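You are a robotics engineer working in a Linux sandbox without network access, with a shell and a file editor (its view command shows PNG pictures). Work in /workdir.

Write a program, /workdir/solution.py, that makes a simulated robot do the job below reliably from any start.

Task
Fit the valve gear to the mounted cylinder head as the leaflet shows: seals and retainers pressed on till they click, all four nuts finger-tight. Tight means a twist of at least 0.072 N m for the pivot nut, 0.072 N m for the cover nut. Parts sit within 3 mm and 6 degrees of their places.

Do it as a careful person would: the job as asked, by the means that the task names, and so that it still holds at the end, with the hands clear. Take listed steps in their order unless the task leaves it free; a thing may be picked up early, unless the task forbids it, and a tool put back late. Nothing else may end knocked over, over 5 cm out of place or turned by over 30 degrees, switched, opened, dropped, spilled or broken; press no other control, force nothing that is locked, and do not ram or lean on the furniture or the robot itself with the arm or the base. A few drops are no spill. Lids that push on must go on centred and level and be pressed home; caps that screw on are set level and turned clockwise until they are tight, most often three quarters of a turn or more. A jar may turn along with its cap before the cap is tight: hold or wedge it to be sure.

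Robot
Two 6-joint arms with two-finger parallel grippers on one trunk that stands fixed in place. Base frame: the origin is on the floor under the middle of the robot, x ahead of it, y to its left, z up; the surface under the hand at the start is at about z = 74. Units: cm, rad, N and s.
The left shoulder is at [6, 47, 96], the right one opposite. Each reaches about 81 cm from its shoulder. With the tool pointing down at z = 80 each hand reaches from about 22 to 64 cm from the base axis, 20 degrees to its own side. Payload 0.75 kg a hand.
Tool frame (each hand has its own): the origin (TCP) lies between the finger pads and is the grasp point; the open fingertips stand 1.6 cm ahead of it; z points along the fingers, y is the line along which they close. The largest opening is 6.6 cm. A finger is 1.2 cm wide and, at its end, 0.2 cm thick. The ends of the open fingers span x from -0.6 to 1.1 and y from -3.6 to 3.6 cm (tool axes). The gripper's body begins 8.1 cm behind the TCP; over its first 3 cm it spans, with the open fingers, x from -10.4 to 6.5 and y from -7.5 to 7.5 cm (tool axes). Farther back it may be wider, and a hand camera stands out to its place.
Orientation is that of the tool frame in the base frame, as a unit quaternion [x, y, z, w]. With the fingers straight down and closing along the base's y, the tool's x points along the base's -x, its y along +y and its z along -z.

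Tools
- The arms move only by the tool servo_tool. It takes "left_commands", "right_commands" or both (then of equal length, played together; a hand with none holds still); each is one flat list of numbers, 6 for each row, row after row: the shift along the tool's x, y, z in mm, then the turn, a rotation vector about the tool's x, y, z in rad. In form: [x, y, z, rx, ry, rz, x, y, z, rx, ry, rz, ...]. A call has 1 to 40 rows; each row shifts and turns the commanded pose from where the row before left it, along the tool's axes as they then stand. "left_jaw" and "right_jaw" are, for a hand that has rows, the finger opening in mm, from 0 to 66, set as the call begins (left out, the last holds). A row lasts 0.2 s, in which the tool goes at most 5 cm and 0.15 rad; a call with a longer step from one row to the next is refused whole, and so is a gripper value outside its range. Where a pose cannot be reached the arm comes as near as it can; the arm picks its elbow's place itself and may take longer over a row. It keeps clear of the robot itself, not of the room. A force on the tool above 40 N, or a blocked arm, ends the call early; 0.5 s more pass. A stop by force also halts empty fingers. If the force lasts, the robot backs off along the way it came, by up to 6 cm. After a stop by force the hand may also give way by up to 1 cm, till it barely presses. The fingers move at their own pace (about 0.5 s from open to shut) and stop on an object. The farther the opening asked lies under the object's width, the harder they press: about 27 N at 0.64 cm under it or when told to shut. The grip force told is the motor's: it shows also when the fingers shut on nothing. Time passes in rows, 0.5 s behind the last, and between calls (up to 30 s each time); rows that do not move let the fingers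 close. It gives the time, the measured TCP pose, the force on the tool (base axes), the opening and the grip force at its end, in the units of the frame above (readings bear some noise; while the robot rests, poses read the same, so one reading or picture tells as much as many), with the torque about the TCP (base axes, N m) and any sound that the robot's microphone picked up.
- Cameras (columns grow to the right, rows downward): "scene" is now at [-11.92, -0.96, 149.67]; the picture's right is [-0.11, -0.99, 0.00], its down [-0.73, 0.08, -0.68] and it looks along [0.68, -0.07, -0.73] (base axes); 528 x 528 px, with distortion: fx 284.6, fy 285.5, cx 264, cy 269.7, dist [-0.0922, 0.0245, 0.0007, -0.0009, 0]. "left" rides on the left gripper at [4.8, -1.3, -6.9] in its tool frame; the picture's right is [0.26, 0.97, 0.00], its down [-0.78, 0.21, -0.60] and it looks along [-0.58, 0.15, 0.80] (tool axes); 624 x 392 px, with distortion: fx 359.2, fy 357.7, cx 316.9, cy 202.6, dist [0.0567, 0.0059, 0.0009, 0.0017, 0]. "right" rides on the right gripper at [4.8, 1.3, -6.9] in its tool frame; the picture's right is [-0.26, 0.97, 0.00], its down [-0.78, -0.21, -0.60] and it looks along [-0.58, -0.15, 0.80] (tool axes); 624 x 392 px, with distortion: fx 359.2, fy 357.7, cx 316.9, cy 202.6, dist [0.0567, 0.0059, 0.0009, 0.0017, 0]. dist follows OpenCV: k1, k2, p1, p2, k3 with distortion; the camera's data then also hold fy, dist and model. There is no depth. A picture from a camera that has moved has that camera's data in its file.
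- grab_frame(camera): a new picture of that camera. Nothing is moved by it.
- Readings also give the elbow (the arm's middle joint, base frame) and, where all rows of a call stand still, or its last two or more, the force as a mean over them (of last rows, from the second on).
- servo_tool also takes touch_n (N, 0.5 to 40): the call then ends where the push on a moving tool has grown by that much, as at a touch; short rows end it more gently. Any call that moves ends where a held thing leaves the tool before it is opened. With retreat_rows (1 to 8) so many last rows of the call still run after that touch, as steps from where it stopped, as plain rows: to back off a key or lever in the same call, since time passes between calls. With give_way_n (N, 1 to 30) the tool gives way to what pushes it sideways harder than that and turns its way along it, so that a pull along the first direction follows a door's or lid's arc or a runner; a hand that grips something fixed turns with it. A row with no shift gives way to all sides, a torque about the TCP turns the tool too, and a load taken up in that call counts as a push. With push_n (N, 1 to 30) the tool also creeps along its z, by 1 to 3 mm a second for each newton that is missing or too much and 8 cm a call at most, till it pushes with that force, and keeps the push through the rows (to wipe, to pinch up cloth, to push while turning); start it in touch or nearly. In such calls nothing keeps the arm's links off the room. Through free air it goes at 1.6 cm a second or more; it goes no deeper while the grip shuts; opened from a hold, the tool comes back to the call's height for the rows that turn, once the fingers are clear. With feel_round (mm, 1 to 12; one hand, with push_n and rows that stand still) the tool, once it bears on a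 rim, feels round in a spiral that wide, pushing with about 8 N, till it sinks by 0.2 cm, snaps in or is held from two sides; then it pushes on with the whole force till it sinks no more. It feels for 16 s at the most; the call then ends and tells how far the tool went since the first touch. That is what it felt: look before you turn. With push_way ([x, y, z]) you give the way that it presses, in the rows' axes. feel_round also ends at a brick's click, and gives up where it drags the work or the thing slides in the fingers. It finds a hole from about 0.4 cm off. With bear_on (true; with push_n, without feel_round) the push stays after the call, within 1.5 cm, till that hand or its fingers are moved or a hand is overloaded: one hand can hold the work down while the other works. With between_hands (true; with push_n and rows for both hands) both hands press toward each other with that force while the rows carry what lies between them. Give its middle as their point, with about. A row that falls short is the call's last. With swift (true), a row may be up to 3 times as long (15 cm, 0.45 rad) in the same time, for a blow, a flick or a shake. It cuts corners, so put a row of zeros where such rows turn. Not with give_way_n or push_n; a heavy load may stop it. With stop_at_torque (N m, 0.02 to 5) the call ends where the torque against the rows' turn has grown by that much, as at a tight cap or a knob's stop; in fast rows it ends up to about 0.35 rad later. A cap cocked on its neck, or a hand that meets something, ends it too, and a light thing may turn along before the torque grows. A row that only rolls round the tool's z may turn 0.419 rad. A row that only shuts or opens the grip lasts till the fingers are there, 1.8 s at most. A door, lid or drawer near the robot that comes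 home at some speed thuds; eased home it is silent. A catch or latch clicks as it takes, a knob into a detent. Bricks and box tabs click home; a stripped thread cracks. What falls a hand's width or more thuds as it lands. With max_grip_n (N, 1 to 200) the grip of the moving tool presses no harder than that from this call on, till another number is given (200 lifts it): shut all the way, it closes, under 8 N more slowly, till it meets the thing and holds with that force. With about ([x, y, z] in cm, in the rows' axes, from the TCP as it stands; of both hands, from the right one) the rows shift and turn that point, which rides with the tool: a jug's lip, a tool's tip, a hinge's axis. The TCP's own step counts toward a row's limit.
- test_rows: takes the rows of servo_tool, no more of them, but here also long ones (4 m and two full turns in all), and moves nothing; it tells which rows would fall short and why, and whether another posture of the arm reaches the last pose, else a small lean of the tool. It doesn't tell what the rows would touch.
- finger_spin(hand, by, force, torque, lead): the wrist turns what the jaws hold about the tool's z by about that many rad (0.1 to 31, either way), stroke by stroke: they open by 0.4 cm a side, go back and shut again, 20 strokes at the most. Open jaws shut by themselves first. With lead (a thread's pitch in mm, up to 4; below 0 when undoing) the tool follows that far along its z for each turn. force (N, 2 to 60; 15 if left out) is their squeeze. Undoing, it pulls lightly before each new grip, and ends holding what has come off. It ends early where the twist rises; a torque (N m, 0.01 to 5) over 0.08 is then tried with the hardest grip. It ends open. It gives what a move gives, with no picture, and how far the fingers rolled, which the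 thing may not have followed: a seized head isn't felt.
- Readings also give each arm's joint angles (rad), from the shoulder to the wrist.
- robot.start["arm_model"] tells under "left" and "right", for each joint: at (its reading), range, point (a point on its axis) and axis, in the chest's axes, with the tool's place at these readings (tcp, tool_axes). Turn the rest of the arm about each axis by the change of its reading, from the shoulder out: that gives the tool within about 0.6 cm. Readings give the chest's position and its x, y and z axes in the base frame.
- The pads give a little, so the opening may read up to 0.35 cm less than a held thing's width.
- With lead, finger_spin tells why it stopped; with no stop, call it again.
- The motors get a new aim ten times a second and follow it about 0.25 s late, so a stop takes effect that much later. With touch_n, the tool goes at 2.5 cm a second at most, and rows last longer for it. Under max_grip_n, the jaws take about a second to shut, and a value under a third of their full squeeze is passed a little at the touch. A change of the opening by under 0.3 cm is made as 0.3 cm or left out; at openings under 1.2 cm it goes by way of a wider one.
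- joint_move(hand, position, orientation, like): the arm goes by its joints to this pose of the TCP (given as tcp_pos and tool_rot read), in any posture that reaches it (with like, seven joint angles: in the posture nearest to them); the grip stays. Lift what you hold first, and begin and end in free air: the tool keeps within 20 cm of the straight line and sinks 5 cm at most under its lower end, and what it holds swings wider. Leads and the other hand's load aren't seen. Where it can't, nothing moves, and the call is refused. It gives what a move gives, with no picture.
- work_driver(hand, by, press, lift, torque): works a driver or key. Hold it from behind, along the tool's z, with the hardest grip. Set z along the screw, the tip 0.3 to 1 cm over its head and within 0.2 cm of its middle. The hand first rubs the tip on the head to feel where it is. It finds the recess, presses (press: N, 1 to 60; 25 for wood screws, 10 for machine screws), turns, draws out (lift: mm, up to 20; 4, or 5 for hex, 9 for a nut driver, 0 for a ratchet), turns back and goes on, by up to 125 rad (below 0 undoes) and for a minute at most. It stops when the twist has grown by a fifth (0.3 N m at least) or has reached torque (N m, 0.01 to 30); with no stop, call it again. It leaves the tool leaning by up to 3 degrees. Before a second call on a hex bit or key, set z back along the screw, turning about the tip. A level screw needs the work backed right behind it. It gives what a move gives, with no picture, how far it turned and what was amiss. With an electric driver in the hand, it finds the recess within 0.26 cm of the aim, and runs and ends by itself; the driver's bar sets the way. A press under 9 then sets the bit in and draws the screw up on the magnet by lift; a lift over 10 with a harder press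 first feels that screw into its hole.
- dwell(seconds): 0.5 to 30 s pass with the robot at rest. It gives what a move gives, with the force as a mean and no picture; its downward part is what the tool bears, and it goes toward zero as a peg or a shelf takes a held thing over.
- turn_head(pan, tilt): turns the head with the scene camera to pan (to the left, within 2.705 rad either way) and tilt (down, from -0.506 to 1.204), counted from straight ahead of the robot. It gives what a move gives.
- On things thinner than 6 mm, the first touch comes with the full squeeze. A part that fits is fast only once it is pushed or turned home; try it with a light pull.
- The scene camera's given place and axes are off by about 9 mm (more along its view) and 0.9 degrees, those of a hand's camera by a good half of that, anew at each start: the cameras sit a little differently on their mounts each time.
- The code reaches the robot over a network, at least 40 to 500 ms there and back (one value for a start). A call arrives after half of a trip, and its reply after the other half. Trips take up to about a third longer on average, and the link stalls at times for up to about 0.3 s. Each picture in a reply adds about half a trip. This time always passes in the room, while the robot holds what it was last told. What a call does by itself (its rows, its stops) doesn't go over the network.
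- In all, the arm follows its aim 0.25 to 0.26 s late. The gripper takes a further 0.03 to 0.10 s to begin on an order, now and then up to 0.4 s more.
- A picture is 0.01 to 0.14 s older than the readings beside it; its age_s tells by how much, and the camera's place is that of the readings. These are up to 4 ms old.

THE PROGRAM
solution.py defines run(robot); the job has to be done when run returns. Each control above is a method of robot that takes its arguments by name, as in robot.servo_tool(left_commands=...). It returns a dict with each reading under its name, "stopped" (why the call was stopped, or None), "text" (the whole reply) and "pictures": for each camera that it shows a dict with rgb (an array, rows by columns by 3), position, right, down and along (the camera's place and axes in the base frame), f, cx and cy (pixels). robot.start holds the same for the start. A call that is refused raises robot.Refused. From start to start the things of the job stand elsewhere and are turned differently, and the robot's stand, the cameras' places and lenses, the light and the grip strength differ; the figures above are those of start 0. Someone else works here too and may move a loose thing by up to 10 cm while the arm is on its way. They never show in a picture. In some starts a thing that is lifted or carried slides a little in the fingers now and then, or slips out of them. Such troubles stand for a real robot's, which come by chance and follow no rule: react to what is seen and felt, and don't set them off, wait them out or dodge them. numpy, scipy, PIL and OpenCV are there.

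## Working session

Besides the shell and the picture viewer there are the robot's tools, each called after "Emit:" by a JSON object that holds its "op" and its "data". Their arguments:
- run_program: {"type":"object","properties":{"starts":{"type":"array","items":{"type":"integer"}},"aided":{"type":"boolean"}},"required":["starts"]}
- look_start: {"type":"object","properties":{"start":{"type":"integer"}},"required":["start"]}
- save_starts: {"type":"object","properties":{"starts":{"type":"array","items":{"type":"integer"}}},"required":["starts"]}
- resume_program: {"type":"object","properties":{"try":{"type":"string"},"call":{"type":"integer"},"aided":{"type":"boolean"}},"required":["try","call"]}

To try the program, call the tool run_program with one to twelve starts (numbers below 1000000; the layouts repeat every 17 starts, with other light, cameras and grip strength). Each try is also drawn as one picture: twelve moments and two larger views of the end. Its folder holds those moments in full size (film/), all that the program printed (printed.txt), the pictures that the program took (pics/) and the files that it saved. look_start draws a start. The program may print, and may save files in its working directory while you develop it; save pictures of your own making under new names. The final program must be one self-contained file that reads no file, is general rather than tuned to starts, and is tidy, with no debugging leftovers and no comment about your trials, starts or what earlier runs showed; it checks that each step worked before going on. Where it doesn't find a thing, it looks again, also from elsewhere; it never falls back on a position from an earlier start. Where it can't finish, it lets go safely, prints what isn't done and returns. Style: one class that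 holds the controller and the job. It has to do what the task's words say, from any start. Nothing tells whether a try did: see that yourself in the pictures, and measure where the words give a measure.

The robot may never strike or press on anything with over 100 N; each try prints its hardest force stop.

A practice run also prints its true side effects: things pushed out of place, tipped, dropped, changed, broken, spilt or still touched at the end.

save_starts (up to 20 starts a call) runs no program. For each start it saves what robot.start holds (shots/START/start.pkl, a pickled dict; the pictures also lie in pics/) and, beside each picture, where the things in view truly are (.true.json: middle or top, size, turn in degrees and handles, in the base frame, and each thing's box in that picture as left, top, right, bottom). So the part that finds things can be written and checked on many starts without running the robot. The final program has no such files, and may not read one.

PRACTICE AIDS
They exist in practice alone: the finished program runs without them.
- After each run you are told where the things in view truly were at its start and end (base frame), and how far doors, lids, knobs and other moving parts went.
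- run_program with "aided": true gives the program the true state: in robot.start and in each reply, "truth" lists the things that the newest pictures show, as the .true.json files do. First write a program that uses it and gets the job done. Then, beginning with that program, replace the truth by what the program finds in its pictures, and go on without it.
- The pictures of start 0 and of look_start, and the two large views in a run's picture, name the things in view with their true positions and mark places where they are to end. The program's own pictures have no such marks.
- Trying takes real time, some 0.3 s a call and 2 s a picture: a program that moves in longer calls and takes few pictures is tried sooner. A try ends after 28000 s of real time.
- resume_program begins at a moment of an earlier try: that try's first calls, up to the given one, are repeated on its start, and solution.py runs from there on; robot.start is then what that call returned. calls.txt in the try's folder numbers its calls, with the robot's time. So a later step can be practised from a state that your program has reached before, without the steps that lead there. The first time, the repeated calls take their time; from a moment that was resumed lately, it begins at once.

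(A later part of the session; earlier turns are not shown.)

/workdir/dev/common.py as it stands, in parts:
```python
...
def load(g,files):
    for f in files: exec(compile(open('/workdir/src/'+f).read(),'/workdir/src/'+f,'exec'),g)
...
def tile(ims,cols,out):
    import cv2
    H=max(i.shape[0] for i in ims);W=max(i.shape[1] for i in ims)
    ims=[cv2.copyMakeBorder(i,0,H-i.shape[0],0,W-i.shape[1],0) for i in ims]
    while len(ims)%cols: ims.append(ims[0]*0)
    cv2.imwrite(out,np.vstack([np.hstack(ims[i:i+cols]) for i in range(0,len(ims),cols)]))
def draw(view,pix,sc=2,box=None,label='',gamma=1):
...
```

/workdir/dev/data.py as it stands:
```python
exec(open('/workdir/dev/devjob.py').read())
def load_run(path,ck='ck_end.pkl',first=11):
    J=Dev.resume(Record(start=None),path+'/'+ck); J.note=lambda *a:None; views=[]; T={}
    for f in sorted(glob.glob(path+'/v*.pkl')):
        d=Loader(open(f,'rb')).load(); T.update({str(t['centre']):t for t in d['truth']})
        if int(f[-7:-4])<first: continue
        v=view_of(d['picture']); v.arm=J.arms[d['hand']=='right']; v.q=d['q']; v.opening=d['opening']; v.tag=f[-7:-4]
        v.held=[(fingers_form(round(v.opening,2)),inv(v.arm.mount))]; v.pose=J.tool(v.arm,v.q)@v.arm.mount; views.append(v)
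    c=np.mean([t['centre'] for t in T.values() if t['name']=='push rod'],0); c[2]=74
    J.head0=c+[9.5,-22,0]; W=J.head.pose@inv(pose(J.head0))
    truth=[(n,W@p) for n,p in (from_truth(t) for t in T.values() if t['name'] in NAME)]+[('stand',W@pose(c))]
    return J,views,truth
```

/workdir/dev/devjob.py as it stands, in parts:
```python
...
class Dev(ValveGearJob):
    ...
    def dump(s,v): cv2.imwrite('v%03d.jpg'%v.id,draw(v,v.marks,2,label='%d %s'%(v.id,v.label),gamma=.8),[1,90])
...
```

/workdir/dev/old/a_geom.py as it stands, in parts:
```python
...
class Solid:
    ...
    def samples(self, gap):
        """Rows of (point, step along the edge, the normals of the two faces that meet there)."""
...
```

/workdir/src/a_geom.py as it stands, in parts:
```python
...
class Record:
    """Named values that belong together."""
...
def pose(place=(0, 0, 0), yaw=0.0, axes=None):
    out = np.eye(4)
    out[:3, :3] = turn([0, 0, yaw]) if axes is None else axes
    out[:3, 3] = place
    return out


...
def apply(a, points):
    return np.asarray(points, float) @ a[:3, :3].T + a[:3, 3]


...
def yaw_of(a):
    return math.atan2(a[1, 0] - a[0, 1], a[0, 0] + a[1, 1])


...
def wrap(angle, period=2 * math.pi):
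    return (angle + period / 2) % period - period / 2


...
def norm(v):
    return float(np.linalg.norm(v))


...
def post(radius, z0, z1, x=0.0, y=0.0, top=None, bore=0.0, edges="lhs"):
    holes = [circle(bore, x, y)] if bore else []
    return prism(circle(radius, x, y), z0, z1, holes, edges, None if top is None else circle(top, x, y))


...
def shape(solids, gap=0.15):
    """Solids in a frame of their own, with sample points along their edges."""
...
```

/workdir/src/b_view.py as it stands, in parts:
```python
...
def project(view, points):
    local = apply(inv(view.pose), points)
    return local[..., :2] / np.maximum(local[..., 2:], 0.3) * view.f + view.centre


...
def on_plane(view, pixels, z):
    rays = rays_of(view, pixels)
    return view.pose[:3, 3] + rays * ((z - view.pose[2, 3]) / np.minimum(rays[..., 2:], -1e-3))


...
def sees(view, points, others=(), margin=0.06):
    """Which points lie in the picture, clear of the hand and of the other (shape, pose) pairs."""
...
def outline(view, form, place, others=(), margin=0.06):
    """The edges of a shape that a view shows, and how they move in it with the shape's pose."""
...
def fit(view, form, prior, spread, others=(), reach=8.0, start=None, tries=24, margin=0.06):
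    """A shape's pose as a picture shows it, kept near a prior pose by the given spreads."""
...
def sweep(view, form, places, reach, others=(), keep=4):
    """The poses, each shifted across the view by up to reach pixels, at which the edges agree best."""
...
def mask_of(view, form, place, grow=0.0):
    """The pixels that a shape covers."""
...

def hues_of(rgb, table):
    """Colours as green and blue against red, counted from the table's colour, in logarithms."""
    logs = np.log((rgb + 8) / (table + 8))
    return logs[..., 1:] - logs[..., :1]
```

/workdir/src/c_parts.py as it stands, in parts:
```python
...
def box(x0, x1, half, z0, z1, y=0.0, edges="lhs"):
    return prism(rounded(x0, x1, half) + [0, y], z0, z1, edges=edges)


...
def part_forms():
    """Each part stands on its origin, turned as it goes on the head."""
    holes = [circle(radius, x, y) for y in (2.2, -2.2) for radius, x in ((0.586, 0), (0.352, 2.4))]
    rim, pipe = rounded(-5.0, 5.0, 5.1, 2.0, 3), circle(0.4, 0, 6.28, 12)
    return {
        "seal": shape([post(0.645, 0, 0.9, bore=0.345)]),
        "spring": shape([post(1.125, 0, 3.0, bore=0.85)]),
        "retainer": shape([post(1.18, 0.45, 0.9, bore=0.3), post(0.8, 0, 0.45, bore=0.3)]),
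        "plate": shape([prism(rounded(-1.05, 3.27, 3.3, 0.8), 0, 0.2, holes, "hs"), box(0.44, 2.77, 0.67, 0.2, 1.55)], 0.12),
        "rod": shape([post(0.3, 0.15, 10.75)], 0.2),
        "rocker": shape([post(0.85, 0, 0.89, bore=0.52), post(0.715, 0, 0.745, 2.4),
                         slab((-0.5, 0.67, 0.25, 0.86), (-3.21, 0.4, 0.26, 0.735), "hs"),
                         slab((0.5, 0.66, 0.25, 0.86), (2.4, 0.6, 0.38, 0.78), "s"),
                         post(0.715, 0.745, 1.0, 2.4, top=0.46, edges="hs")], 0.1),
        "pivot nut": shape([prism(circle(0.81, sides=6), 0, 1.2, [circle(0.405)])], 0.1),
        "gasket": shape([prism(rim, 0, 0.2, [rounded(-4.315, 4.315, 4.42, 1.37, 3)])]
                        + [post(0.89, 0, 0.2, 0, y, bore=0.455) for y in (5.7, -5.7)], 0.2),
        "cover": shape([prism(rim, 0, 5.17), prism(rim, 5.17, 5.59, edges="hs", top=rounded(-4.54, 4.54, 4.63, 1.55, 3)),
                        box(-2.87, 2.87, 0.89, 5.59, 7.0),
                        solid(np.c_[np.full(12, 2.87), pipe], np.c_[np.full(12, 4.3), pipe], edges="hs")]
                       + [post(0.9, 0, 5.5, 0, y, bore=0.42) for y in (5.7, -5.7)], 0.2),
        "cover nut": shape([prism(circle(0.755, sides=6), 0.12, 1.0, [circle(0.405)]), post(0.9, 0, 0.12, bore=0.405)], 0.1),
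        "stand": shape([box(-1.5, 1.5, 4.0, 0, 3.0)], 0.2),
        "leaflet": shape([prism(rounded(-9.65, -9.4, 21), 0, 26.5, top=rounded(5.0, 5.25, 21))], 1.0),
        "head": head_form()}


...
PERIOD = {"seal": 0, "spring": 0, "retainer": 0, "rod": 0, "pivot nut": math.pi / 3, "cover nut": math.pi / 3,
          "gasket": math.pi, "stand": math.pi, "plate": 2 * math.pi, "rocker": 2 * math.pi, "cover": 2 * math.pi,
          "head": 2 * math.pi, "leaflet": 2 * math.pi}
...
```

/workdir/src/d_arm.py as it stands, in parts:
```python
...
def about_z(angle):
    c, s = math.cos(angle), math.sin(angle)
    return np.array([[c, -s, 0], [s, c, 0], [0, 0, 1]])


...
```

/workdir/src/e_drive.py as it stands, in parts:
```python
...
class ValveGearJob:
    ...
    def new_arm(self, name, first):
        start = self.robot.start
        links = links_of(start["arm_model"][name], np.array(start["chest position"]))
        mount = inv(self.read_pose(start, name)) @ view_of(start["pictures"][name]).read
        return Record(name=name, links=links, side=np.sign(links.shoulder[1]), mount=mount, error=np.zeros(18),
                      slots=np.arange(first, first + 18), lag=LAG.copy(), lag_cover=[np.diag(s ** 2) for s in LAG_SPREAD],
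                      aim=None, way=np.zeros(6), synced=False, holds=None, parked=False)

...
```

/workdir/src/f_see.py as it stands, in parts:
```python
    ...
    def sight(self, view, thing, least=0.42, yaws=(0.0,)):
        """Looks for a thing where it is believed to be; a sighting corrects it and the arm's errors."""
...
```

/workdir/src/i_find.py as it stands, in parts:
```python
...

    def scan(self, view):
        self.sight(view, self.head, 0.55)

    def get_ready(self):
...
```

View /tmp/m.png

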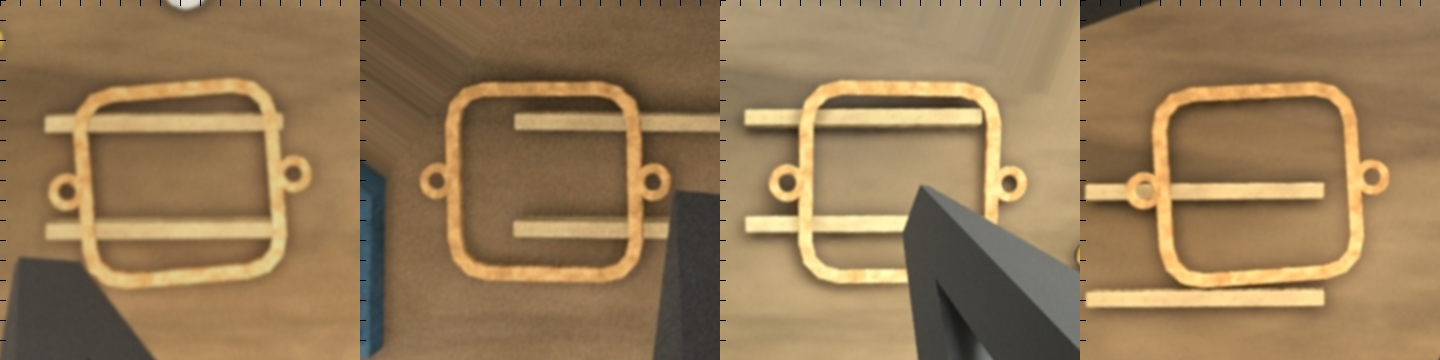

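```bash
cd /workdir; python - <<'E'
p='src/c_parts.py'; s=open(p).read()
s=s.replace('''        "leaflet": shape''','''        "sticks": shape([box(x - 0.4, x + 0.4, 5.92, 0, 0.8) for x in (-2.68, 2.68)], 0.2),
        "leaflet": shape''')
s=s.replace('''"stand": math.pi,''','''"stand": math.pi, "sticks": math.pi,''')
s+='''
# Each tint's range of greenness, blueness and brightness against the bench.
TINTS = {"green": ((0.22, 9), (0.2, 9), (-9, 9)), "blue": ((-0.25, 0.2), (0.68, 9), (-9, 9)),
         "red": ((-9, -0.2), (-9, 9), (-9, 9)), "brass": ((0.075, 0.3), (-9, 0.5), (-0.9, 9)),
         "steel": ((-0.05, 0.07), (0.17, 0.7), (-0.9, 9)), "black": ((-0.12, 0.15), (-0.1, 0.7), (-9, -0.7)),
         "cork": ((-0.06, 0.1), (-0.6, -0.04), (0.1, 9)), "wood": ((-0.04, 0.09), (-0.15, 0.17), (0.1, 9)),
         "bench": ((-0.05, 0.05), (-0.17, 0.17), (-0.8, 0.35))}

# What can be found on the bench, big things first: its tint, and the least share of it that has the tint.
LOOKS = {"cover": ("red", 0.5), "gasket": ("cork", 0.25), "sticks": ("wood", 0.3), "stand": ("wood", 0.25),
         "plate": ("brass", 0.5), "rocker": ("steel", 0.35), "spring": ("blue", 0.4), "retainer": ("steel", 0.5),
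         "cover nut": ("brass", 0.3), "pivot nut": ("black", 0.18), "seal": ("green", 0.3)}
'''
open(p,'w').write(s)
p='src/b_view.py'; s=open(p).read()
s=s[:s.index('def hues_of')]+'''def tints_of(view, bench):
    """For each tint, the pixels that have it, given the bench's colour in this picture."""
    logs = np.log((view.smooth + 8) / (bench + 8))
    blue = logs[..., 2] - logs[..., 0]
    green = logs[..., 1] - logs[..., 0] - 0.38 * blue
    grey = view.smooth.mean(2)
    plain = np.where((np.abs(green) < 0.06) & (np.abs(blue) < 0.2), grey, bench.mean())
    light = np.log((grey + 8) / (cv2.medianBlur(plain.astype(np.uint8), 91) + 8.0))
    tints = {name: np.all([(value > low) & (value < high) for value, (low, high) in zip((green, blue, light), ranges)], 0)
             for name, ranges in TINTS.items()}
    tints["brass"] |= view.smooth.min(2) > 235
    return tints


def swell(mask, pixels):
    return cv2.dilate(mask.astype(np.uint8), cv2.getStructuringElement(cv2.MORPH_ELLIPSE, (2 * pixels + 1,) * 2)) > 0
'''
open(p,'w').write(s)
p='src/i_find.py'; s=open(p).read()
s=s.replace('''    def scan(self, view):
        self.sight(view, self.head, 0.55)
''','''    def read_colours(self, view):
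        """Adds to a view its tints, and the pixels in which the bench, or what lies on it, can be seen."""
        view.open = view.valid & ~mask_of(view, view.held[0][0], view.pose @ view.held[0][1], 0.08)
        for thing in self.things:
            if thing.name in ("head", "leaflet"):
                view.open &= ~mask_of(view, thing.form, thing.pose, 0.3)
        spots = np.round(project(view, self.table[3:-2].reshape(-1, 3))).astype(int)
        spots = spots[np.all((spots >= 0) & (spots < view.size), 1)]
        spots = spots[view.open[spots[:, 1], spots[:, 0]]]
        if len(spots) >= 25:
            view.arm.bench = np.median(view.smooth[spots[:, 1], spots[:, 0]], 0)
        view.tints = tints_of(view, view.arm.bench)

    def proposals(self, view, name, free):
        """The places on the bench round which there is enough of a thing's tint."""
        form, (tint, share) = self.forms[name], LOOKS[name]
        gap = 0.08 + form.radius / 14
        grid = apply(self.head.pose, np.stack(np.meshgrid(np.arange(-27, 19, gap), np.arange(-44, 44, gap), form.centre[2]), -1)[:, :, 0])
        pixels = project(view, grid).astype(np.float32)
        density = cv2.remap((view.tints[tint] & free).astype(np.float32), pixels[..., 0], pixels[..., 1], cv2.INTER_LINEAR)
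        density = cv2.GaussianBlur(density, (0, 0), 0.6 * form.radius / gap)
        least = share * (0.06 if name in ("gasket", "sticks") else 0.2)
        peaks = np.argwhere((density == cv2.dilate(density, np.ones((11, 11)))) & (density > least))
        peaks = peaks[np.argsort(-density[peaks[:, 0], peaks[:, 1]])[:8]]
        return [grid[row, column] * [1, 1, 0] + TABLE * UP for row, column in peaks]

    def appearance(self, view, name, place, free):
        """How much of a thing shows at this pose, how much of that has its tint, and how much round it is bench."""
        form = self.forms[name]
        whole = mask_of(view, form, place, -0.04)
        inner, ring = whole & free, swell(whole, 6) & ~swell(whole, 3) & free
        pixels = project(view, apply(place, form.corners))
        inside = np.all((pixels > 0) & (pixels < view.size), 1).mean()
        return (inside * inner.sum() / (whole.sum() + 1), view.tints[LOOKS[name][0]][inner].sum() / (inner.sum() + 1),
                view.tints["bench"][ring].sum() / (ring.sum() + 1))

    def detect(self, view, name, point, free, others):
        """The best fit of a thing near a point of the bench, with how sure it is."""
        form, period, loose = self.forms[name], PERIOD[name], name == "gasket"
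        yaws = np.arange(0, period or 0.1, min(15 * DEG, 1.0 / form.radius))
        places = [pose(point + 0.5 * loose * UP - about_z(yaw) @ form.centre * [1, 1, 0], yaw) for yaw in yaws]
        reach = (0.4 + 0.5 * form.radius) * view.f / norm(point - view.pose[:3, 3])
        spread = [1.0, 1.0, 0.25 + 0.1 * loose, *[0.07 if loose else 0.015] * 2, 0.15 if period else 0.001]
        best = Record(sure=0.0)
        for start in sweep(view, form, places, reach, others, keep=2 + len(yaws) // 6):
            z = places[0][2, 3]
            middle = on_plane(view, project(view, apply(start, form.centre)), z + form.centre[2])
            guess = pose(middle - about_z(yaw_of(start)) @ form.centre, yaw_of(start))
            found = fit(view, form, guess, spread, others, reach=5, tries=12)
            found.shown, found.tinted, found.alone = self.appearance(view, name, found.pose, free)
            found.sure = (found.score * min(found.tinted / LOOKS[name][1], 1) * min(found.alone / 0.5, 1)
                          * min(found.shown / 0.6, 1))
            if name == "cover":
                pipe = mask_of(view, shape(form.solids[3:4]), found.pose, -0.1) & free
                found.sure *= min(0.7 + 0.5 * view.tints["steel"][pipe].sum() / (pipe.sum() + 10), 1)
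            best = max(best, found, key=lambda f: f.sure)
        return best

    def detect_all(self, view, names):
        """The things of these kinds that a view shows on the bench."""
        self.read_colours(view)
        hull = cv2.convexHull(np.argwhere(~swell(~(view.tints["bench"] & view.open), 4))[:, ::-1].astype(np.int32))
        if hull is None:
            return []
        free = view.open & (cv2.fillConvexPoly(np.zeros(view.open.shape, np.uint8), hull, 1) > 0)
        others, finds = [(self.head.form, self.head.pose)], []
        for name in names:
            for point in self.proposals(view, name, free):
                found = self.detect(view, name, point, free, others)
                if found.sure > 0.3:
                    found.name = name
                    finds.append(found)
                if found.sure > 0.5:
                    free = free & ~mask_of(view, self.forms[name], found.pose, 0.15)
                    others.append((self.forms[name], found.pose))
        return finds

    def scan(self, view):
        self.sight(view, self.head, 0.55)
''')
open(p,'w').write(s)
E
cat > dev/det1.py <<'E'
exec(open('/workdir/dev/data.py').read())
rows=[]
for path in sys.argv[2:]:
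    J,views,truth=load_run(path); t0=time.time()
    for v in views:
        finds=J.detect_all(v,list(LOOKS)); hit=set()
        for f in finds:
            k=min(range(len(truth)),key=lambda k:norm((truth[k][1]-f.pose)[:2,3])+9*(truth[k][0]!=f.name)); n,p=truth[k]
            d=norm((p-f.pose)[:2,3]); a=abs(wrap(yaw_of(p)-yaw_of(f.pose),PERIOD[f.name] or 1e-3))/DEG
            ok=n==f.name and d<.9 and a<10
            if f.name=='sticks': ok=norm((f.pose-J.head.pose)[:2,3]-[3,-20])<1 or None
            if ok: hit.add(k)
            rows.append((path[-7:],v.tag,f.name,ok,f.sure,f.score,f.shown,f.tinted,f.alone,f.length,(f.pose-J.head.pose)[:2,3],d,a,k))
        for k,(n,p) in enumerate(truth):
            if k not in hit and n!='rod' and sees(v,apply(p,J.clouds[n][::5]),[(J.head.form,J.head.pose)]).mean()>.9: rows.append((path[-7:],v.tag,n,'miss',0,0,0,0,0,0,(p-J.head.pose)[:2,3],0,0,k))
    print(path,'%.1f s/view'%((time.time()-t0)/len(views)),'best of each:',' '.join('%s %.2f'%(n,b) for k,(n,p) in enumerate(truth) for b in [max([r[4] for r in rows if r[0]==path[-7:] and r[3]==True and r[13]==k and r[2]!='sticks']+[0])] if b<.6 and n!='rod'))
pickle.dump(rows,open(sys.argv[1],'wb'))
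E
cat > dev/det2.py <<'E'
import pickle,numpy as np
np.set_printoptions(precision=1,suppress=True)
R=pickle.load(open('/tmp/a.pkl','rb'))+pickle.load(open('/tmp/b.pkl','rb'))
for n in dict.fromkeys(r[2] for r in R):
    g=np.array([r[4:9] for r in R if r[2]==n and r[3]==True]).reshape(-1,5); print('%-9s ok %d'%(n,len(g)),'miss',sum(r[2]==n and r[3]=='miss' for r in R),'false',sum(r[2]==n and not r[3] for r in R),' | '.join(' '.join('%.2f'%x for x in np.percentile(c,[5,50])) for c in g.T if len(g)))
for r in R:
    if r[3]=='miss': print('MISS',r[:3],r[10])
    elif not r[3] and r[4]>.47: print(*r[:3],'sure %.2f sc %.2f shown %.2f tint %.2f alone %.2f len %d'%r[4:10],r[10],'d %.1f a %d'%r[11:13])
E
export OMP_NUM_THREADS=1 OPENBLAS_NUM_THREADS=1; time (python dev/det1.py /tmp/a.pkl runs/016_start1 runs/016_start12 runs/016_start14 runs/016_start2 & python dev/det1.py /tmp/b.pkl runs/016_start21 runs/016_start26 runs/016_start3 runs/016_start7; wait); python dev/det2.py | head -90
```

```text
runs/016_start1 1.7 s/view best of each: 
runs/016_start12 2.4 s/view best of each: 
runs/016_start14 1.4 s/view best of each: cover 0.56
runs/016_start2 2.2 s/view best of each: 
runs/016_start21 1.6 s/view best of each: 
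runs/016_start26 2.1 s/view best of each: cover 0.39
runs/016_start3 2.1 s/view best of each: 
runs/016_start7 2.0 s/view best of each: 
sticks    ok 35 miss 0 false 22 0.53 0.78 | 0.71 0.81 | 0.44 0.71 | 0.46 0.85 | 0.70 0.89
stand     ok 33 miss 1 false 79 0.50 0.67 | 0.60 0.68 | 0.44 1.00 | 0.45 0.76 | 0.72 0.95
plate     ok 30 miss 2 false 3 0.55 0.86 | 0.61 0.88 | 0.45 1.00 | 0.50 1.00 | 0.78 1.00
rocker    ok 52 miss 1 false 109 0.47 0.69 | 0.48 0.69 | 0.57 1.00 | 0.59 0.76 | 0.60 0.97
cover nut ok 60 miss 5 false 36 0.58 0.76 | 0.69 0.77 | 0.66 1.00 | 0.63 0.98 | 0.87 0.99
retainer  ok 59 miss 3 false 62 0.44 0.73 | 0.57 0.73 | 0.46 1.00 | 0.85 0.99 | 0.67 1.00
seal      ok 50 miss 12 false 0 0.55 0.77 | 0.72 0.78 | 0.55 0.99 | 0.95 0.99 | 0.64 0.99
spring    ok 54 miss 7 false 3 0.59 0.74 | 0.69 0.77 | 0.42 1.00 | 0.81 0.97 | 0.75 0.94
pivot nut ok 49 miss 11 false 38 0.77 0.86 | 0.78 0.86 | 0.70 1.00 | 0.41 0.89 | 0.81 0.99
cover     ok 14 miss 7 false 1 0.37 0.60 | 0.55 0.67 | 0.46 0.60 | 0.86 0.95 | 0.65 0.92
gasket    ok 31 miss 0 false 10 0.44 0.86 | 0.57 0.86 | 0.43 0.84 | 0.40 0.90 | 0.66 0.86
MISS ('_start1', '013', 'seal') [-11.8   8.5]
MISS ('_start1', '014', 'spring') [ 6.6 10.2]
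MISS ('_start1', '014', 'pivot nut') [ 3.1 14.5]
MISS ('_start1', '017', 'pivot nut') [-18.4  28.8]
_start1 018 sticks sure 0.61 sc 0.61 shown 0.81 tint 0.58 alone 1.00 len 142 [  3.2 -15.9] d 1.8 a 0
MISS ('_start1', '019', 'cover') [ 8.9 33. ]
MISS ('_start1', '019', 'pivot nut') [ 3.1 14.5]
MISS ('_start1', '019', 'seal') [-6.4 29.2]
MISS ('_start1', '022', 'pivot nut') [ 3.1 14.5]
_start1 024 stand sure 0.51 sc 0.60 shown 0.63 tint 0.21 alone 0.90 len 95 [  6.5 -20.8] d 4.2 a 0
start12 012 retainer sure 0.57 sc 0.59 shown 1.00 tint 0.49 alone 0.69 len 32 [-4.7 42.8] d 12.9 a 0
MISS ('start12', '012', 'seal') [-1.9 24.2]
start12 014 stand sure 0.51 sc 0.51 shown 0.66 tint 0.52 alone 0.97 len 75 [-0.7 13.4] d 12.4 a 4
MISS ('start12', '016', 'cover nut') [-9.7 14.8]
start12 017 cover nut sure 0.50 sc 0.64 shown 0.47 tint 0.78 alone 0.99 len 36 [-15.2 -21. ] d 2.3 a 29
start12 018 gasket sure 0.48 sc 0.66 shown 0.44 tint 0.50 alone 0.79 len 96 [  3.3 -21. ] d 0.3 a 85
start12 019 rocker sure 0.47 sc 0.48 shown 0.70 tint 0.35 alone 0.67 len 88 [ -9.8 -40.9] d 8.0 a 78
start12 020 cover nut sure 0.50 sc 0.50 shown 1.00 tint 0.73 alone 0.85 len 44 [-15.4 -20.9] d 2.1 a 28
start12 023 retainer sure 0.50 sc 0.50 shown 0.75 tint 0.51 alone 0.56 len 37 [ 1.7 10.9] d 7.4 a 0
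MISS ('start12', '024', 'cover') [ 7.9 15.2]
MISS ('start12', '024', 'cover nut') [-1.4 17.6]
MISS ('start12', '024', 'seal') [-1.9 24.2]
start14 012 gasket sure 0.69 sc 0.69 shown 0.68 tint 0.78 alone 0.82 len 265 [  6.3 -23.1] d 0.3 a 89
start14 012 rocker sure 0.60 sc 0.60 shown 0.61 tint 0.79 alone 0.96 len 66 [-0.9 -8.6] d 0.2 a 175
MISS ('start14', '014', 'spring') [-2.  10.1]
MISS ('start14', '014', 'cover') [ 4.8 24.9]
MISS ('start14', '014', 'seal') [12.1 15.1]
MISS ('start14', '014', 'cover nut') [ 8.6 11.2]
start14 017 gasket sure 0.59 sc 0.59 shown 0.61 tint 0.40 alone 0.56 len 172 [  5.6 -22.7] d 1.0 a 4
start14 019 stand sure 0.56 sc 0.58 shown 0.58 tint 0.32 alone 1.00 len 62 [-6.9 24.2] d 3.6 a 67
start14 019 retainer sure 0.50 sc 0.51 shown 1.00 tint 0.49 alone 0.65 len 35 [-4.4 42.9] d 19.7 a 0
start14 019 retainer sure 0.51 sc 0.52 shown 1.00 tint 0.49 alone 0.56 len 35 [-5.1 43.3] d 19.9 a 0
MISS ('start14', '020', 'spring') [-2.  10.1]
MISS ('start14', '020', 'cover') [ 4.8 24.9]
MISS ('start14', '020', 'seal') [12.1 15.1]
MISS ('start14', '020', 'retainer') [-14.6   9.9]
MISS ('start14', '020', 'seal') [-14.9  16.5]
_start2 011 stand sure 0.78 sc 0.78 shown 0.71 tint 0.28 alone 0.93 len 96 [ -0.9 -22.3] d 3.5 a 0
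_start2 014 stand sure 0.63 sc 0.63 shown 0.66 tint 0.28 alone 0.99 len 41 [-8.6 23.6] d 1.9 a 3
_start2 014 stand sure 0.51 sc 0.51 shown 1.00 tint 0.49 alone 0.50 len 57 [ -6.2 -20.3] d 2.9 a 11
_start2 014 cover nut sure 0.47 sc 0.51 shown 0.55 tint 0.48 alone 0.80 len 26 [ -6.2 -32.7] d 2.7 a 11
_start2 014 pivot nut sure 0.83 sc 0.83 shown 0.89 tint 0.70 alone 0.99 len 18 [ 0.6 12.9] d 0.2 a 19
MISS ('_start2', '014', 'retainer') [ -9.1 -19.9]
MISS ('_start2', '014', 'pivot nut') [ 0.3 12.8]
MISS ('_start2', '014', 'cover nut') [-19.1  13.5]
MISS ('_start2', '014', 'stand') [-9.6 21.9]
MISS ('_start2', '015', 'seal') [-10.8  12.3]
_start2 017 gasket sure 0.59 sc 0.69 shown 0.51 tint 0.50 alone 0.81 len 130 [  2.5 -22.9] d 0.6 a 89
_start2 020 stand sure 0.52 sc 0.53 shown 0.65 tint 0.25 alone 0.67 len 62 [-12.4 -34. ] d 0.8 a 0
_start2 020 cover nut sure 0.55 sc 0.55 shown 0.64 tint 0.89 alone 0.82 len 29 [-15.  -31.2] d 3.7 a 26
MISS ('_start2', '020', 'plate') [-11.9 -33.3]
_start2 021 stand sure 0.49 sc 0.57 shown 0.64 tint 0.21 alone 0.83 len 80 [ -0.9 -23.5] d 3.7 a 0
MISS ('start21', '016', 'pivot nut') [-12.1  15.2]
MISS ('start21', '017', 'cover') [ 7.3 29.1]
MISS ('start21', '017', 'pivot nut') [11.1 10.8]
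MISS ('start21', '019', 'spring') [-18.8  17.2]
MISS ('start21', '019', 'spring') [-2.9  9.1]
MISS ('start21', '019', 'plate') [-10.3  -7.7]
MISS ('start21', '019', 'retainer') [-11.5   7.6]
MISS ('start21', '019', 'pivot nut') [11.1 10.8]
MISS ('start21', '019', 'pivot nut') [-12.1  15.2]
MISS ('start21', '019', 'seal') [-18.   21.7]
MISS ('start21', '020', 'pivot nut') [11.1 10.8]
start21 021 sticks sure 0.54 sc 0.54 shown 0.65 tint 0.66 alone 0.97 len 125 [  3.3 -16.2] d 2.9 a 2
start21 021 spring sure 0.50 sc 0.50 shown 0.60 tint 0.50 alone 0.96 len 60 [-2.1  8.5] d 1.0 a 0
start21 024 stand sure 0.51 sc 0.61 shown 0.86 tint 0.42 alone 0.42 len 84 [0.9 9. ] d 3.8 a 67
MISS ('start21', '024', 'spring') [-2.9  9.1]
start26 011 spring sure 0.54 sc 0.62 shown 0.52 tint 0.63 alone 0.99 len 45 [-7.6 -3.9] d 1.2 a 0
MISS ('start26', '011', 'spring') [-8.5 -3.1]
MISS ('start26', '016', 'seal') [ 6.9 24. ]
MISS ('start26', '016', 'seal') [-13.1   7.1]
start26 019 rocker sure 0.48 sc 0.48 shown 0.82 tint 0.48 alone 0.71 len 85 [ -4.4 -40.7] d 6.2 a 103
start26 020 stand sure 0.53 sc 0.53 shown 0.93 tint 0.44 alone 1.00 len 84 [  2.7 -17.9] d 1.1 a 4
start26 021 stand sure 0.52 sc 0.68 shown 0.46 tint 0.25 alone 0.81 len 54 [  0.6 -17.4] d 3.2 a 4
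start26 022 rocker sure 0.49 sc 0.49 shown 0.69 tint 0.51 alone 0.62 len 88 [  1.  -40.7] d 10.0 a 81
start26 022 pivot nut sure 0.47 sc 0.47 shown 0.86 tint 0.23 alone 0.86 len 32 [  6.8 -40.5] d 15.1 a 22
_start3 011 retainer sure 0.53 sc 0.53 shown 1.00 tint 0.70 alone 0.74 len 36 [-12.5 -15.3] d 5.5 a 0
MISS ('_start3', '011', 'rocker') [-12.3 -15.6]
_start3 012 rocker sure 0.48 sc 0.48 shown 0.90 tint 0.41 alone 0.71 len 80 [-19.2 -10.6] d 8.5 a 137
real	1m51.835s
user	3m35.904s
sys	0m0.764s
```

```bash
cd /workdir; cat > dev/det3.py <<'E'
exec(open('/workdir/dev/data.py').read())
ims=[]
for a in sys.argv[1:]:
    path,tag=a.split(':'); J,views,truth=load_run('/workdir/runs/'+path); v=next(v for v in views if v.tag==tag)
    finds=J.detect_all(v,list(LOOKS))
    im=draw(v,[outline(v,J.forms[f.name],f.pose).pixels for f in finds if f.sure>.45],1,label=a)
    t=np.zeros_like(im); 
    for n,c in (('bench',(40,70,90)),('wood',(150,200,230)),('cork',(0,140,255)),('steel',(200,200,200)),('black',(120,0,120)),('brass',(0,255,255)),('red',(0,0,255)),('green',(0,255,0)),('blue',(255,0,0))): t[v.tints[n]&v.open]=c
    ims+=[cv2.resize(i,None,fx=.65,fy=.65,interpolation=cv2.INTER_AREA) for i in(im,t)]; print(a,v.arm.bench)
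tile(ims,4,'/tmp/m.png')
E
python dev/det3.py 016_start21:019 016_start14:014 016_start14:020 016_start1:019 016_start2:014 016_start26:016
```

```text
016_start21:019 [157.37 112.08  81.02]
016_start14:014 [169.38 116.77  83.34]
016_start14:020 [156.25 113.53  81.4 ]
016_start1:019 [166.18 108.98  72.69]
016_start2:014 [165.28 142.56 107.58]
016_start26:016 [126.48  83.66  59.14]
```

View /tmp/m.png

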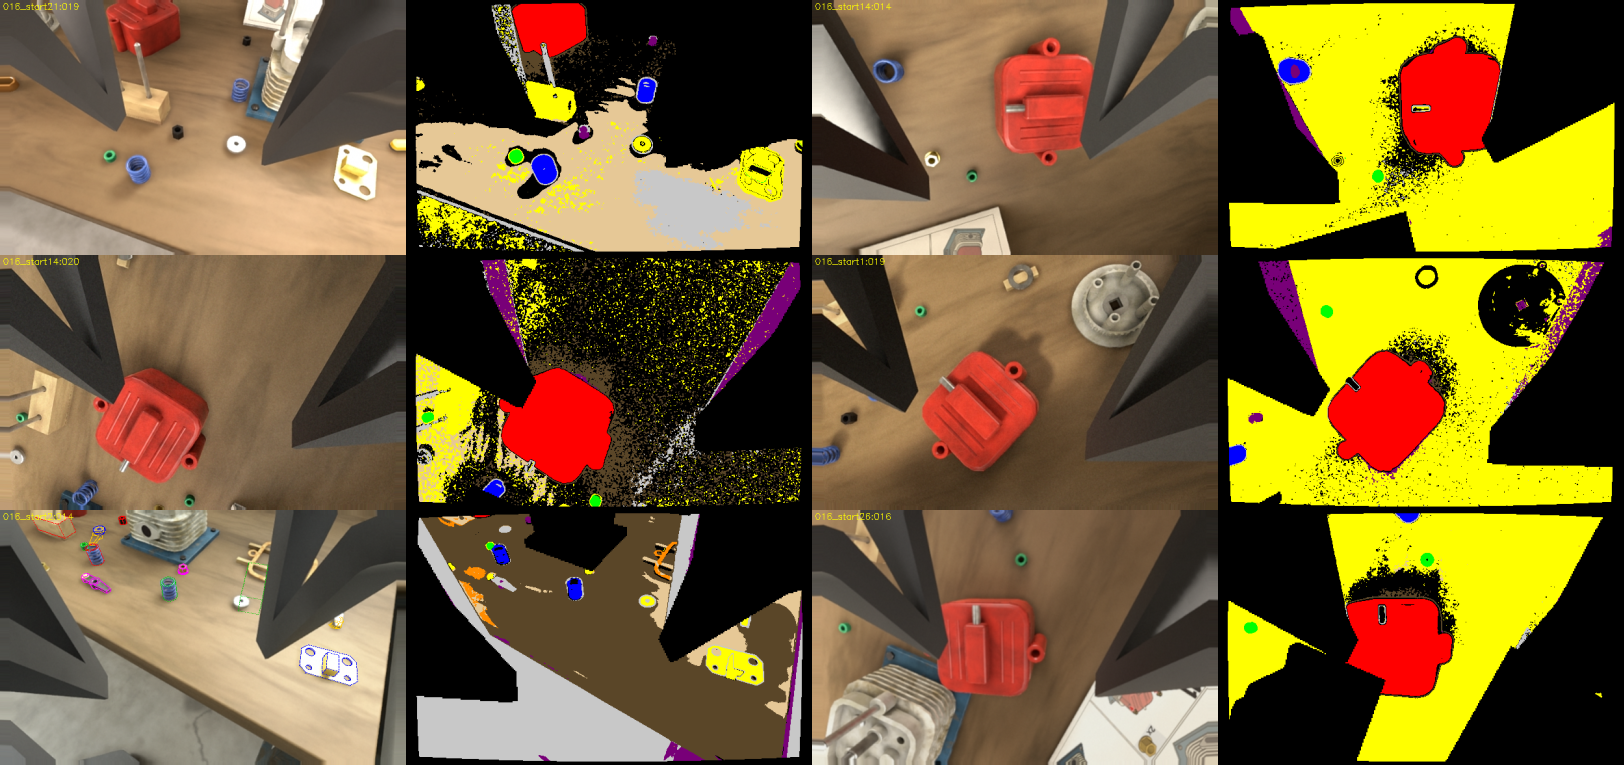

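```bash
cd /workdir; python - <<'E'
p='src/b_view.py'; s=open(p).read()
a=s.index('def tints_of'); b=s.index('def swell')
s=s[:a]+'''def hues_of(rgb, against):
    """Greenness, blueness and brightness of colours against another."""
    logs = np.log((rgb + 8) / (against + 8))
    blue = logs[..., 2] - logs[..., 0]
    return logs[..., 1] - logs[..., 0] - 0.38 * blue, blue, logs.mean(-1)


def tints_of(view, bench):
    """For each tint, the pixels that have it, given roughly the bench's colour in this picture."""
    green, blue, _ = hues_of(view.smooth, bench)
    plain = np.where((view.open & (np.abs(green) < 0.07) & (np.abs(blue) < 0.3))[..., None], view.smooth, bench)
    hues = hues_of(view.smooth, cv2.medianBlur(np.round(plain).astype(np.uint8), 91).astype(np.float32))
    tints = {name: np.all([(value > low) & (value < high) for value, (low, high) in zip(hues, ranges)], 0)
             for name, ranges in TINTS.items()}
    tints["brass"] |= view.smooth.min(2) > 235
    return tints


'''+s[b:]
open(p,'w').write(s)
p='src/i_find.py'; s=open(p).read()
s=s.replace('''        if len(spots) >= 25:
            view.arm.bench = np.median(view.smooth[spots[:, 1], spots[:, 0]], 0)
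''','''        samples = view.smooth[spots[:, 1], spots[:, 0]]
        for room in (2.5, 1.0):
            green, blue, _ = hues_of(samples, view.arm.bench)
            wooden = (np.abs(green) < 0.06 * room) & (np.abs(blue) < 0.15 * room)
            if wooden.sum() >= 15:
                view.arm.bench = np.median(samples[wooden], 0)
''')
a=s.index('        others, finds = [(self.head.form'); b=s.index('    def scan')
s=s[:a]+'''        others, finds = [(self.head.form, self.head.pose)], []
        for group in (BIG, SMALL):
            rivals = [self.detect(view, name, point, free, others) for name in group if name in names
                      for point in self.proposals(view, name, free)]
            for found in sorted(rivals, key=lambda f: -f.sure - 0.1 * (f.name in ("plate", "rocker"))):
                if found.sure > 0.45 and (found.mask & free).sum() > 0.6 * found.mask.sum():
                    free = free & ~swell(found.mask, 2)
                    others.append((self.forms[found.name], found.pose))
                    finds.append(found)
        return finds

'''+s[b:]
s=s.replace('''        best = Record(sure=0.0)
''','''        best = Record(name=name, sure=0.0)
''')
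s=s.replace('''            found.shown, found.tinted, found.alone = self.appearance(view, name, found.pose, free)
            found.sure = (found.score * min(found.tinted / LOOKS[name][1], 1) * min(found.alone / 0.5, 1)
                          * min(found.shown / 0.6, 1))
            if name == "cover":
                pipe = mask_of(view, shape(form.solids[3:4]), found.pose, -0.1) & free
                found.sure *= min(0.7 + 0.5 * view.tints["steel"][pipe].sum() / (pipe.sum() + 10), 1)
            best = max(best, found, key=lambda f: f.sure)
''','''            best = max(best, self.judge(view, name, found, free), key=lambda f: f.sure)
''')
a=s.index('    def appearance'); b=s.index('    def detect(')
s=s[:a]+'''    def judge(self, view, name, found, free):
        """Adds to a fit how sure it is: enough of the thing shows, it has its tints, and the bench lies round it."""
        form, (tint, share) = self.forms[name], LOOKS[name]
        whole, corners = mask_of(view, form, found.pose, -0.04), project(view, apply(found.pose, form.corners))
        inner, ring = whole & free, swell(whole, 6) & ~swell(whole, 3) & free
        shown = np.all((corners > 0) & (corners < view.size), 1).mean() * inner.sum() / (whole.sum() + 1)
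        tinted = view.tints[tint][inner].sum() / (inner.sum() + 1) / share
        alone = view.tints["bench"][ring].sum() / (ring.sum() + 1)
        found.name, found.mask, found.shown, found.tinted, found.alone = name, inner, shown, tinted, alone
        found.sure = found.score * min(tinted, 1) * min(alone / 0.65, 1) * min(shown / 0.5, 0.6 + 0.4 * shown)
        for index, tint in MARKS.get(name, ()):
            mark = mask_of(view, shape(form.solids[index:index + 1]), found.pose, -0.1) & free
            found.sure *= min(0.75 + 0.8 * view.tints[tint][mark].sum() / (mark.sum() + 10), 1)
        return found

'''+s[b:]
open(p,'w').write(s)
p='src/c_parts.py'; s=open(p).read()
s=s.replace('''# What can be found on the bench, big things first: its tint, and the least share of it that has the tint.''','''# What can be found on the bench: its tint, and the least share of it that has the tint.''')
s+='''BIG = ("cover", "gasket", "sticks", "rack")
SMALL = [name for name in LOOKS if name not in BIG]

# The solids, with their tints, that tell which way round a thing lies.
MARKS = {"cover": [(3, "steel")], "rocker": [(4, "brass")], "gasket": [(1, "cork"), (2, "cork")]}
'''
s=s.replace('"stand": ("wood", 0.25)','"rack": ("wood", 0.25)').replace('"stand": math.pi,','"stand": math.pi, "rack": math.pi,')
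s=s.replace('''        "sticks": shape''','''        "rack": shape([box(-1.5, 1.5, 4.0, 0, 3.0)] + [post(0.3, 3.0, 11.15, 0, y) for y in (2, -2)], 0.2),
        "sticks": shape''')
open(p,'w').write(s)
p='src/e_drive.py'; s=open(p).read()
s=s.replace("holds=None, parked=False)","holds=None, parked=False, bench=np.array([150.0, 120.0, 84.0]))")
open(p,'w').write(s)
p='dev/data.py'; s=open(p).read()
s=s.replace("('stand',W@pose(c))","('rack',W@pose(c))").replace("views=[]; T={}","views=[]; T={}\n    for a in J.arms: a.bench=np.array([150.,120,84])")
open(p,'w').write(s)
p='dev/det1.py'; s=open(p).read()
s=s.replace("[(J.head.form,J.head.pose)]).mean()>.9","[(J.head.form,J.head.pose)]+[(J.forms[a],b) for a,b in truth if a in('cover','rack') and a!=n]).mean()>.9").replace("-[3,-20])<1 or None","-[3.2,-20])<2.5 or None")
open(p,'w').write(s)
E
export OMP_NUM_THREADS=1 OPENBLAS_NUM_THREADS=1; time (python dev/det1.py /tmp/a.pkl runs/016_start1 runs/016_start12 runs/016_start14 runs/016_start2 & python dev/det1.py /tmp/b.pkl runs/016_start21 runs/016_start26 runs/016_start3 runs/016_start7; wait); python dev/det2.py | head -70
```

```text
runs/016_start1 2.0 s/view best of each: gasket 0.50 rocker 0.52
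runs/016_start12 2.6 s/view best of each: gasket 0.47
runs/016_start14 1.9 s/view best of each: rocker 0.55 gasket 0.52
runs/016_start2 2.2 s/view best of each: gasket 0.47
runs/016_start21 2.3 s/view best of each: gasket 0.49
runs/016_start26 2.2 s/view best of each: gasket 0.52 cover 0.56
runs/016_start3 2.5 s/view best of each: gasket 0.52
runs/016_start7 2.1 s/view best of each: gasket 0.48
sticks    ok 37 miss 0 false 1 0.54 0.72 | 0.70 0.80 | 0.45 0.80 | 1.44 2.54 | 0.66 0.81
plate     ok 31 miss 0 false 0 0.54 0.86 | 0.71 0.88 | 0.46 1.00 | 1.03 2.00 | 0.84 1.00
cover nut ok 64 miss 1 false 0 0.59 0.76 | 0.69 0.77 | 0.64 1.00 | 2.05 3.22 | 0.91 0.99
rocker    ok 45 miss 2 false 0 0.46 0.67 | 0.61 0.69 | 0.70 1.00 | 1.86 2.15 | 0.93 0.97
seal      ok 62 miss 1 false 0 0.64 0.78 | 0.72 0.79 | 0.56 0.99 | 3.01 3.30 | 0.92 0.99
retainer  ok 58 miss 1 false 7 0.60 0.73 | 0.62 0.73 | 0.65 1.00 | 1.81 1.99 | 0.81 1.00
rack      ok 29 miss 0 false 5 0.52 0.62 | 0.56 0.68 | 0.47 0.82 | 2.06 2.72 | 0.68 0.98
pivot nut ok 58 miss 3 false 4 0.72 0.85 | 0.78 0.87 | 0.66 1.00 | 1.82 4.90 | 0.85 1.00
spring    ok 61 miss 1 false 1 0.61 0.73 | 0.69 0.77 | 0.49 1.00 | 2.04 2.42 | 0.76 0.99
cover     ok 21 miss 0 false 0 0.51 0.66 | 0.61 0.68 | 0.51 0.93 | 1.84 1.96 | 0.68 0.88
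gasket    ok 15 miss 1 false 0 0.46 0.48 | 0.85 0.89 | 0.78 0.98 | 1.59 3.41 | 0.77 0.93
MISS ('_start1', '013', 'seal') [-11.8   8.5]
MISS ('_start1', '017', 'pivot nut') [-18.4  28.8]
_start1 020 retainer sure 0.48 sc 0.51 shown 1.00 tint 0.95 alone 0.73 len 39 [ -0.1 -15.9] d 4.3 a 0
MISS ('_start1', '022', 'pivot nut') [ 3.1 14.5]
start12 012 retainer sure 0.61 sc 0.61 shown 1.00 tint 1.01 alone 0.74 len 32 [-5.5 43.1] d 13.5 a 0
start14 022 pivot nut sure 0.58 sc 0.59 shown 1.00 tint 3.47 alone 0.63 len 29 [-25.3 -10.6] d 18.4 a 27
start14 022 pivot nut sure 0.53 sc 0.53 shown 1.00 tint 2.60 alone 0.71 len 30 [-25.5  -7.3] d 17.6 a 14
_start2 011 rack sure 0.59 sc 0.59 shown 1.00 tint 1.67 alone 0.88 len 139 [ -0.9 -22.3] d 3.5 a 0
_start2 014 pivot nut sure 0.79 sc 0.83 shown 0.89 tint 4.39 alone 0.99 len 18 [ 0.6 12.9] d 0.2 a 19
MISS ('_start2', '014', 'pivot nut') [ 0.3 12.8]
MISS ('_start2', '014', 'cover nut') [-19.1  13.5]
_start2 022 rack sure 0.47 sc 0.51 shown 0.80 tint 1.61 alone 0.96 len 99 [ -0.9 -18.8] d 4.9 a 0
start26 011 spring sure 0.50 sc 0.62 shown 0.52 tint 1.58 alone 0.99 len 45 [-7.6 -3.9] d 1.2 a 0
MISS ('start26', '011', 'spring') [-8.5 -3.1]
MISS ('start26', '011', 'retainer') [ -5.  -23.2]
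MISS ('start26', '017', 'rocker') [-19.4 -15.9]
MISS ('_start3', '011', 'rocker') [-12.3 -15.6]
MISS ('_start3', '019', 'gasket') [  2.7 -15.9]
_start3 021 retainer sure 0.62 sc 0.64 shown 0.93 tint 1.17 alone 0.69 len 31 [-4.1 43.3] d 16.6 a 0
_start3 022 rack sure 0.54 sc 0.54 shown 1.00 tint 1.42 alone 0.92 len 112 [ -1.1 -19.3] d 5.1 a 1
_start3 023 sticks sure 0.58 sc 0.75 shown 0.45 tint 2.54 alone 0.91 len 128 [ -2.5 -20.6] d 7.0 a 2
_start7 011 rack sure 0.49 sc 0.49 shown 1.00 tint 1.14 alone 0.87 len 139 [ -0.9 -21.3] d 4.1 a 3
_start7 014 retainer sure 0.57 sc 0.57 shown 1.00 tint 1.16 alone 0.64 len 33 [-5.  43.4] d 16.5 a 0
real	2m9.963s
user	4m8.916s
sys	0m0.642s
```

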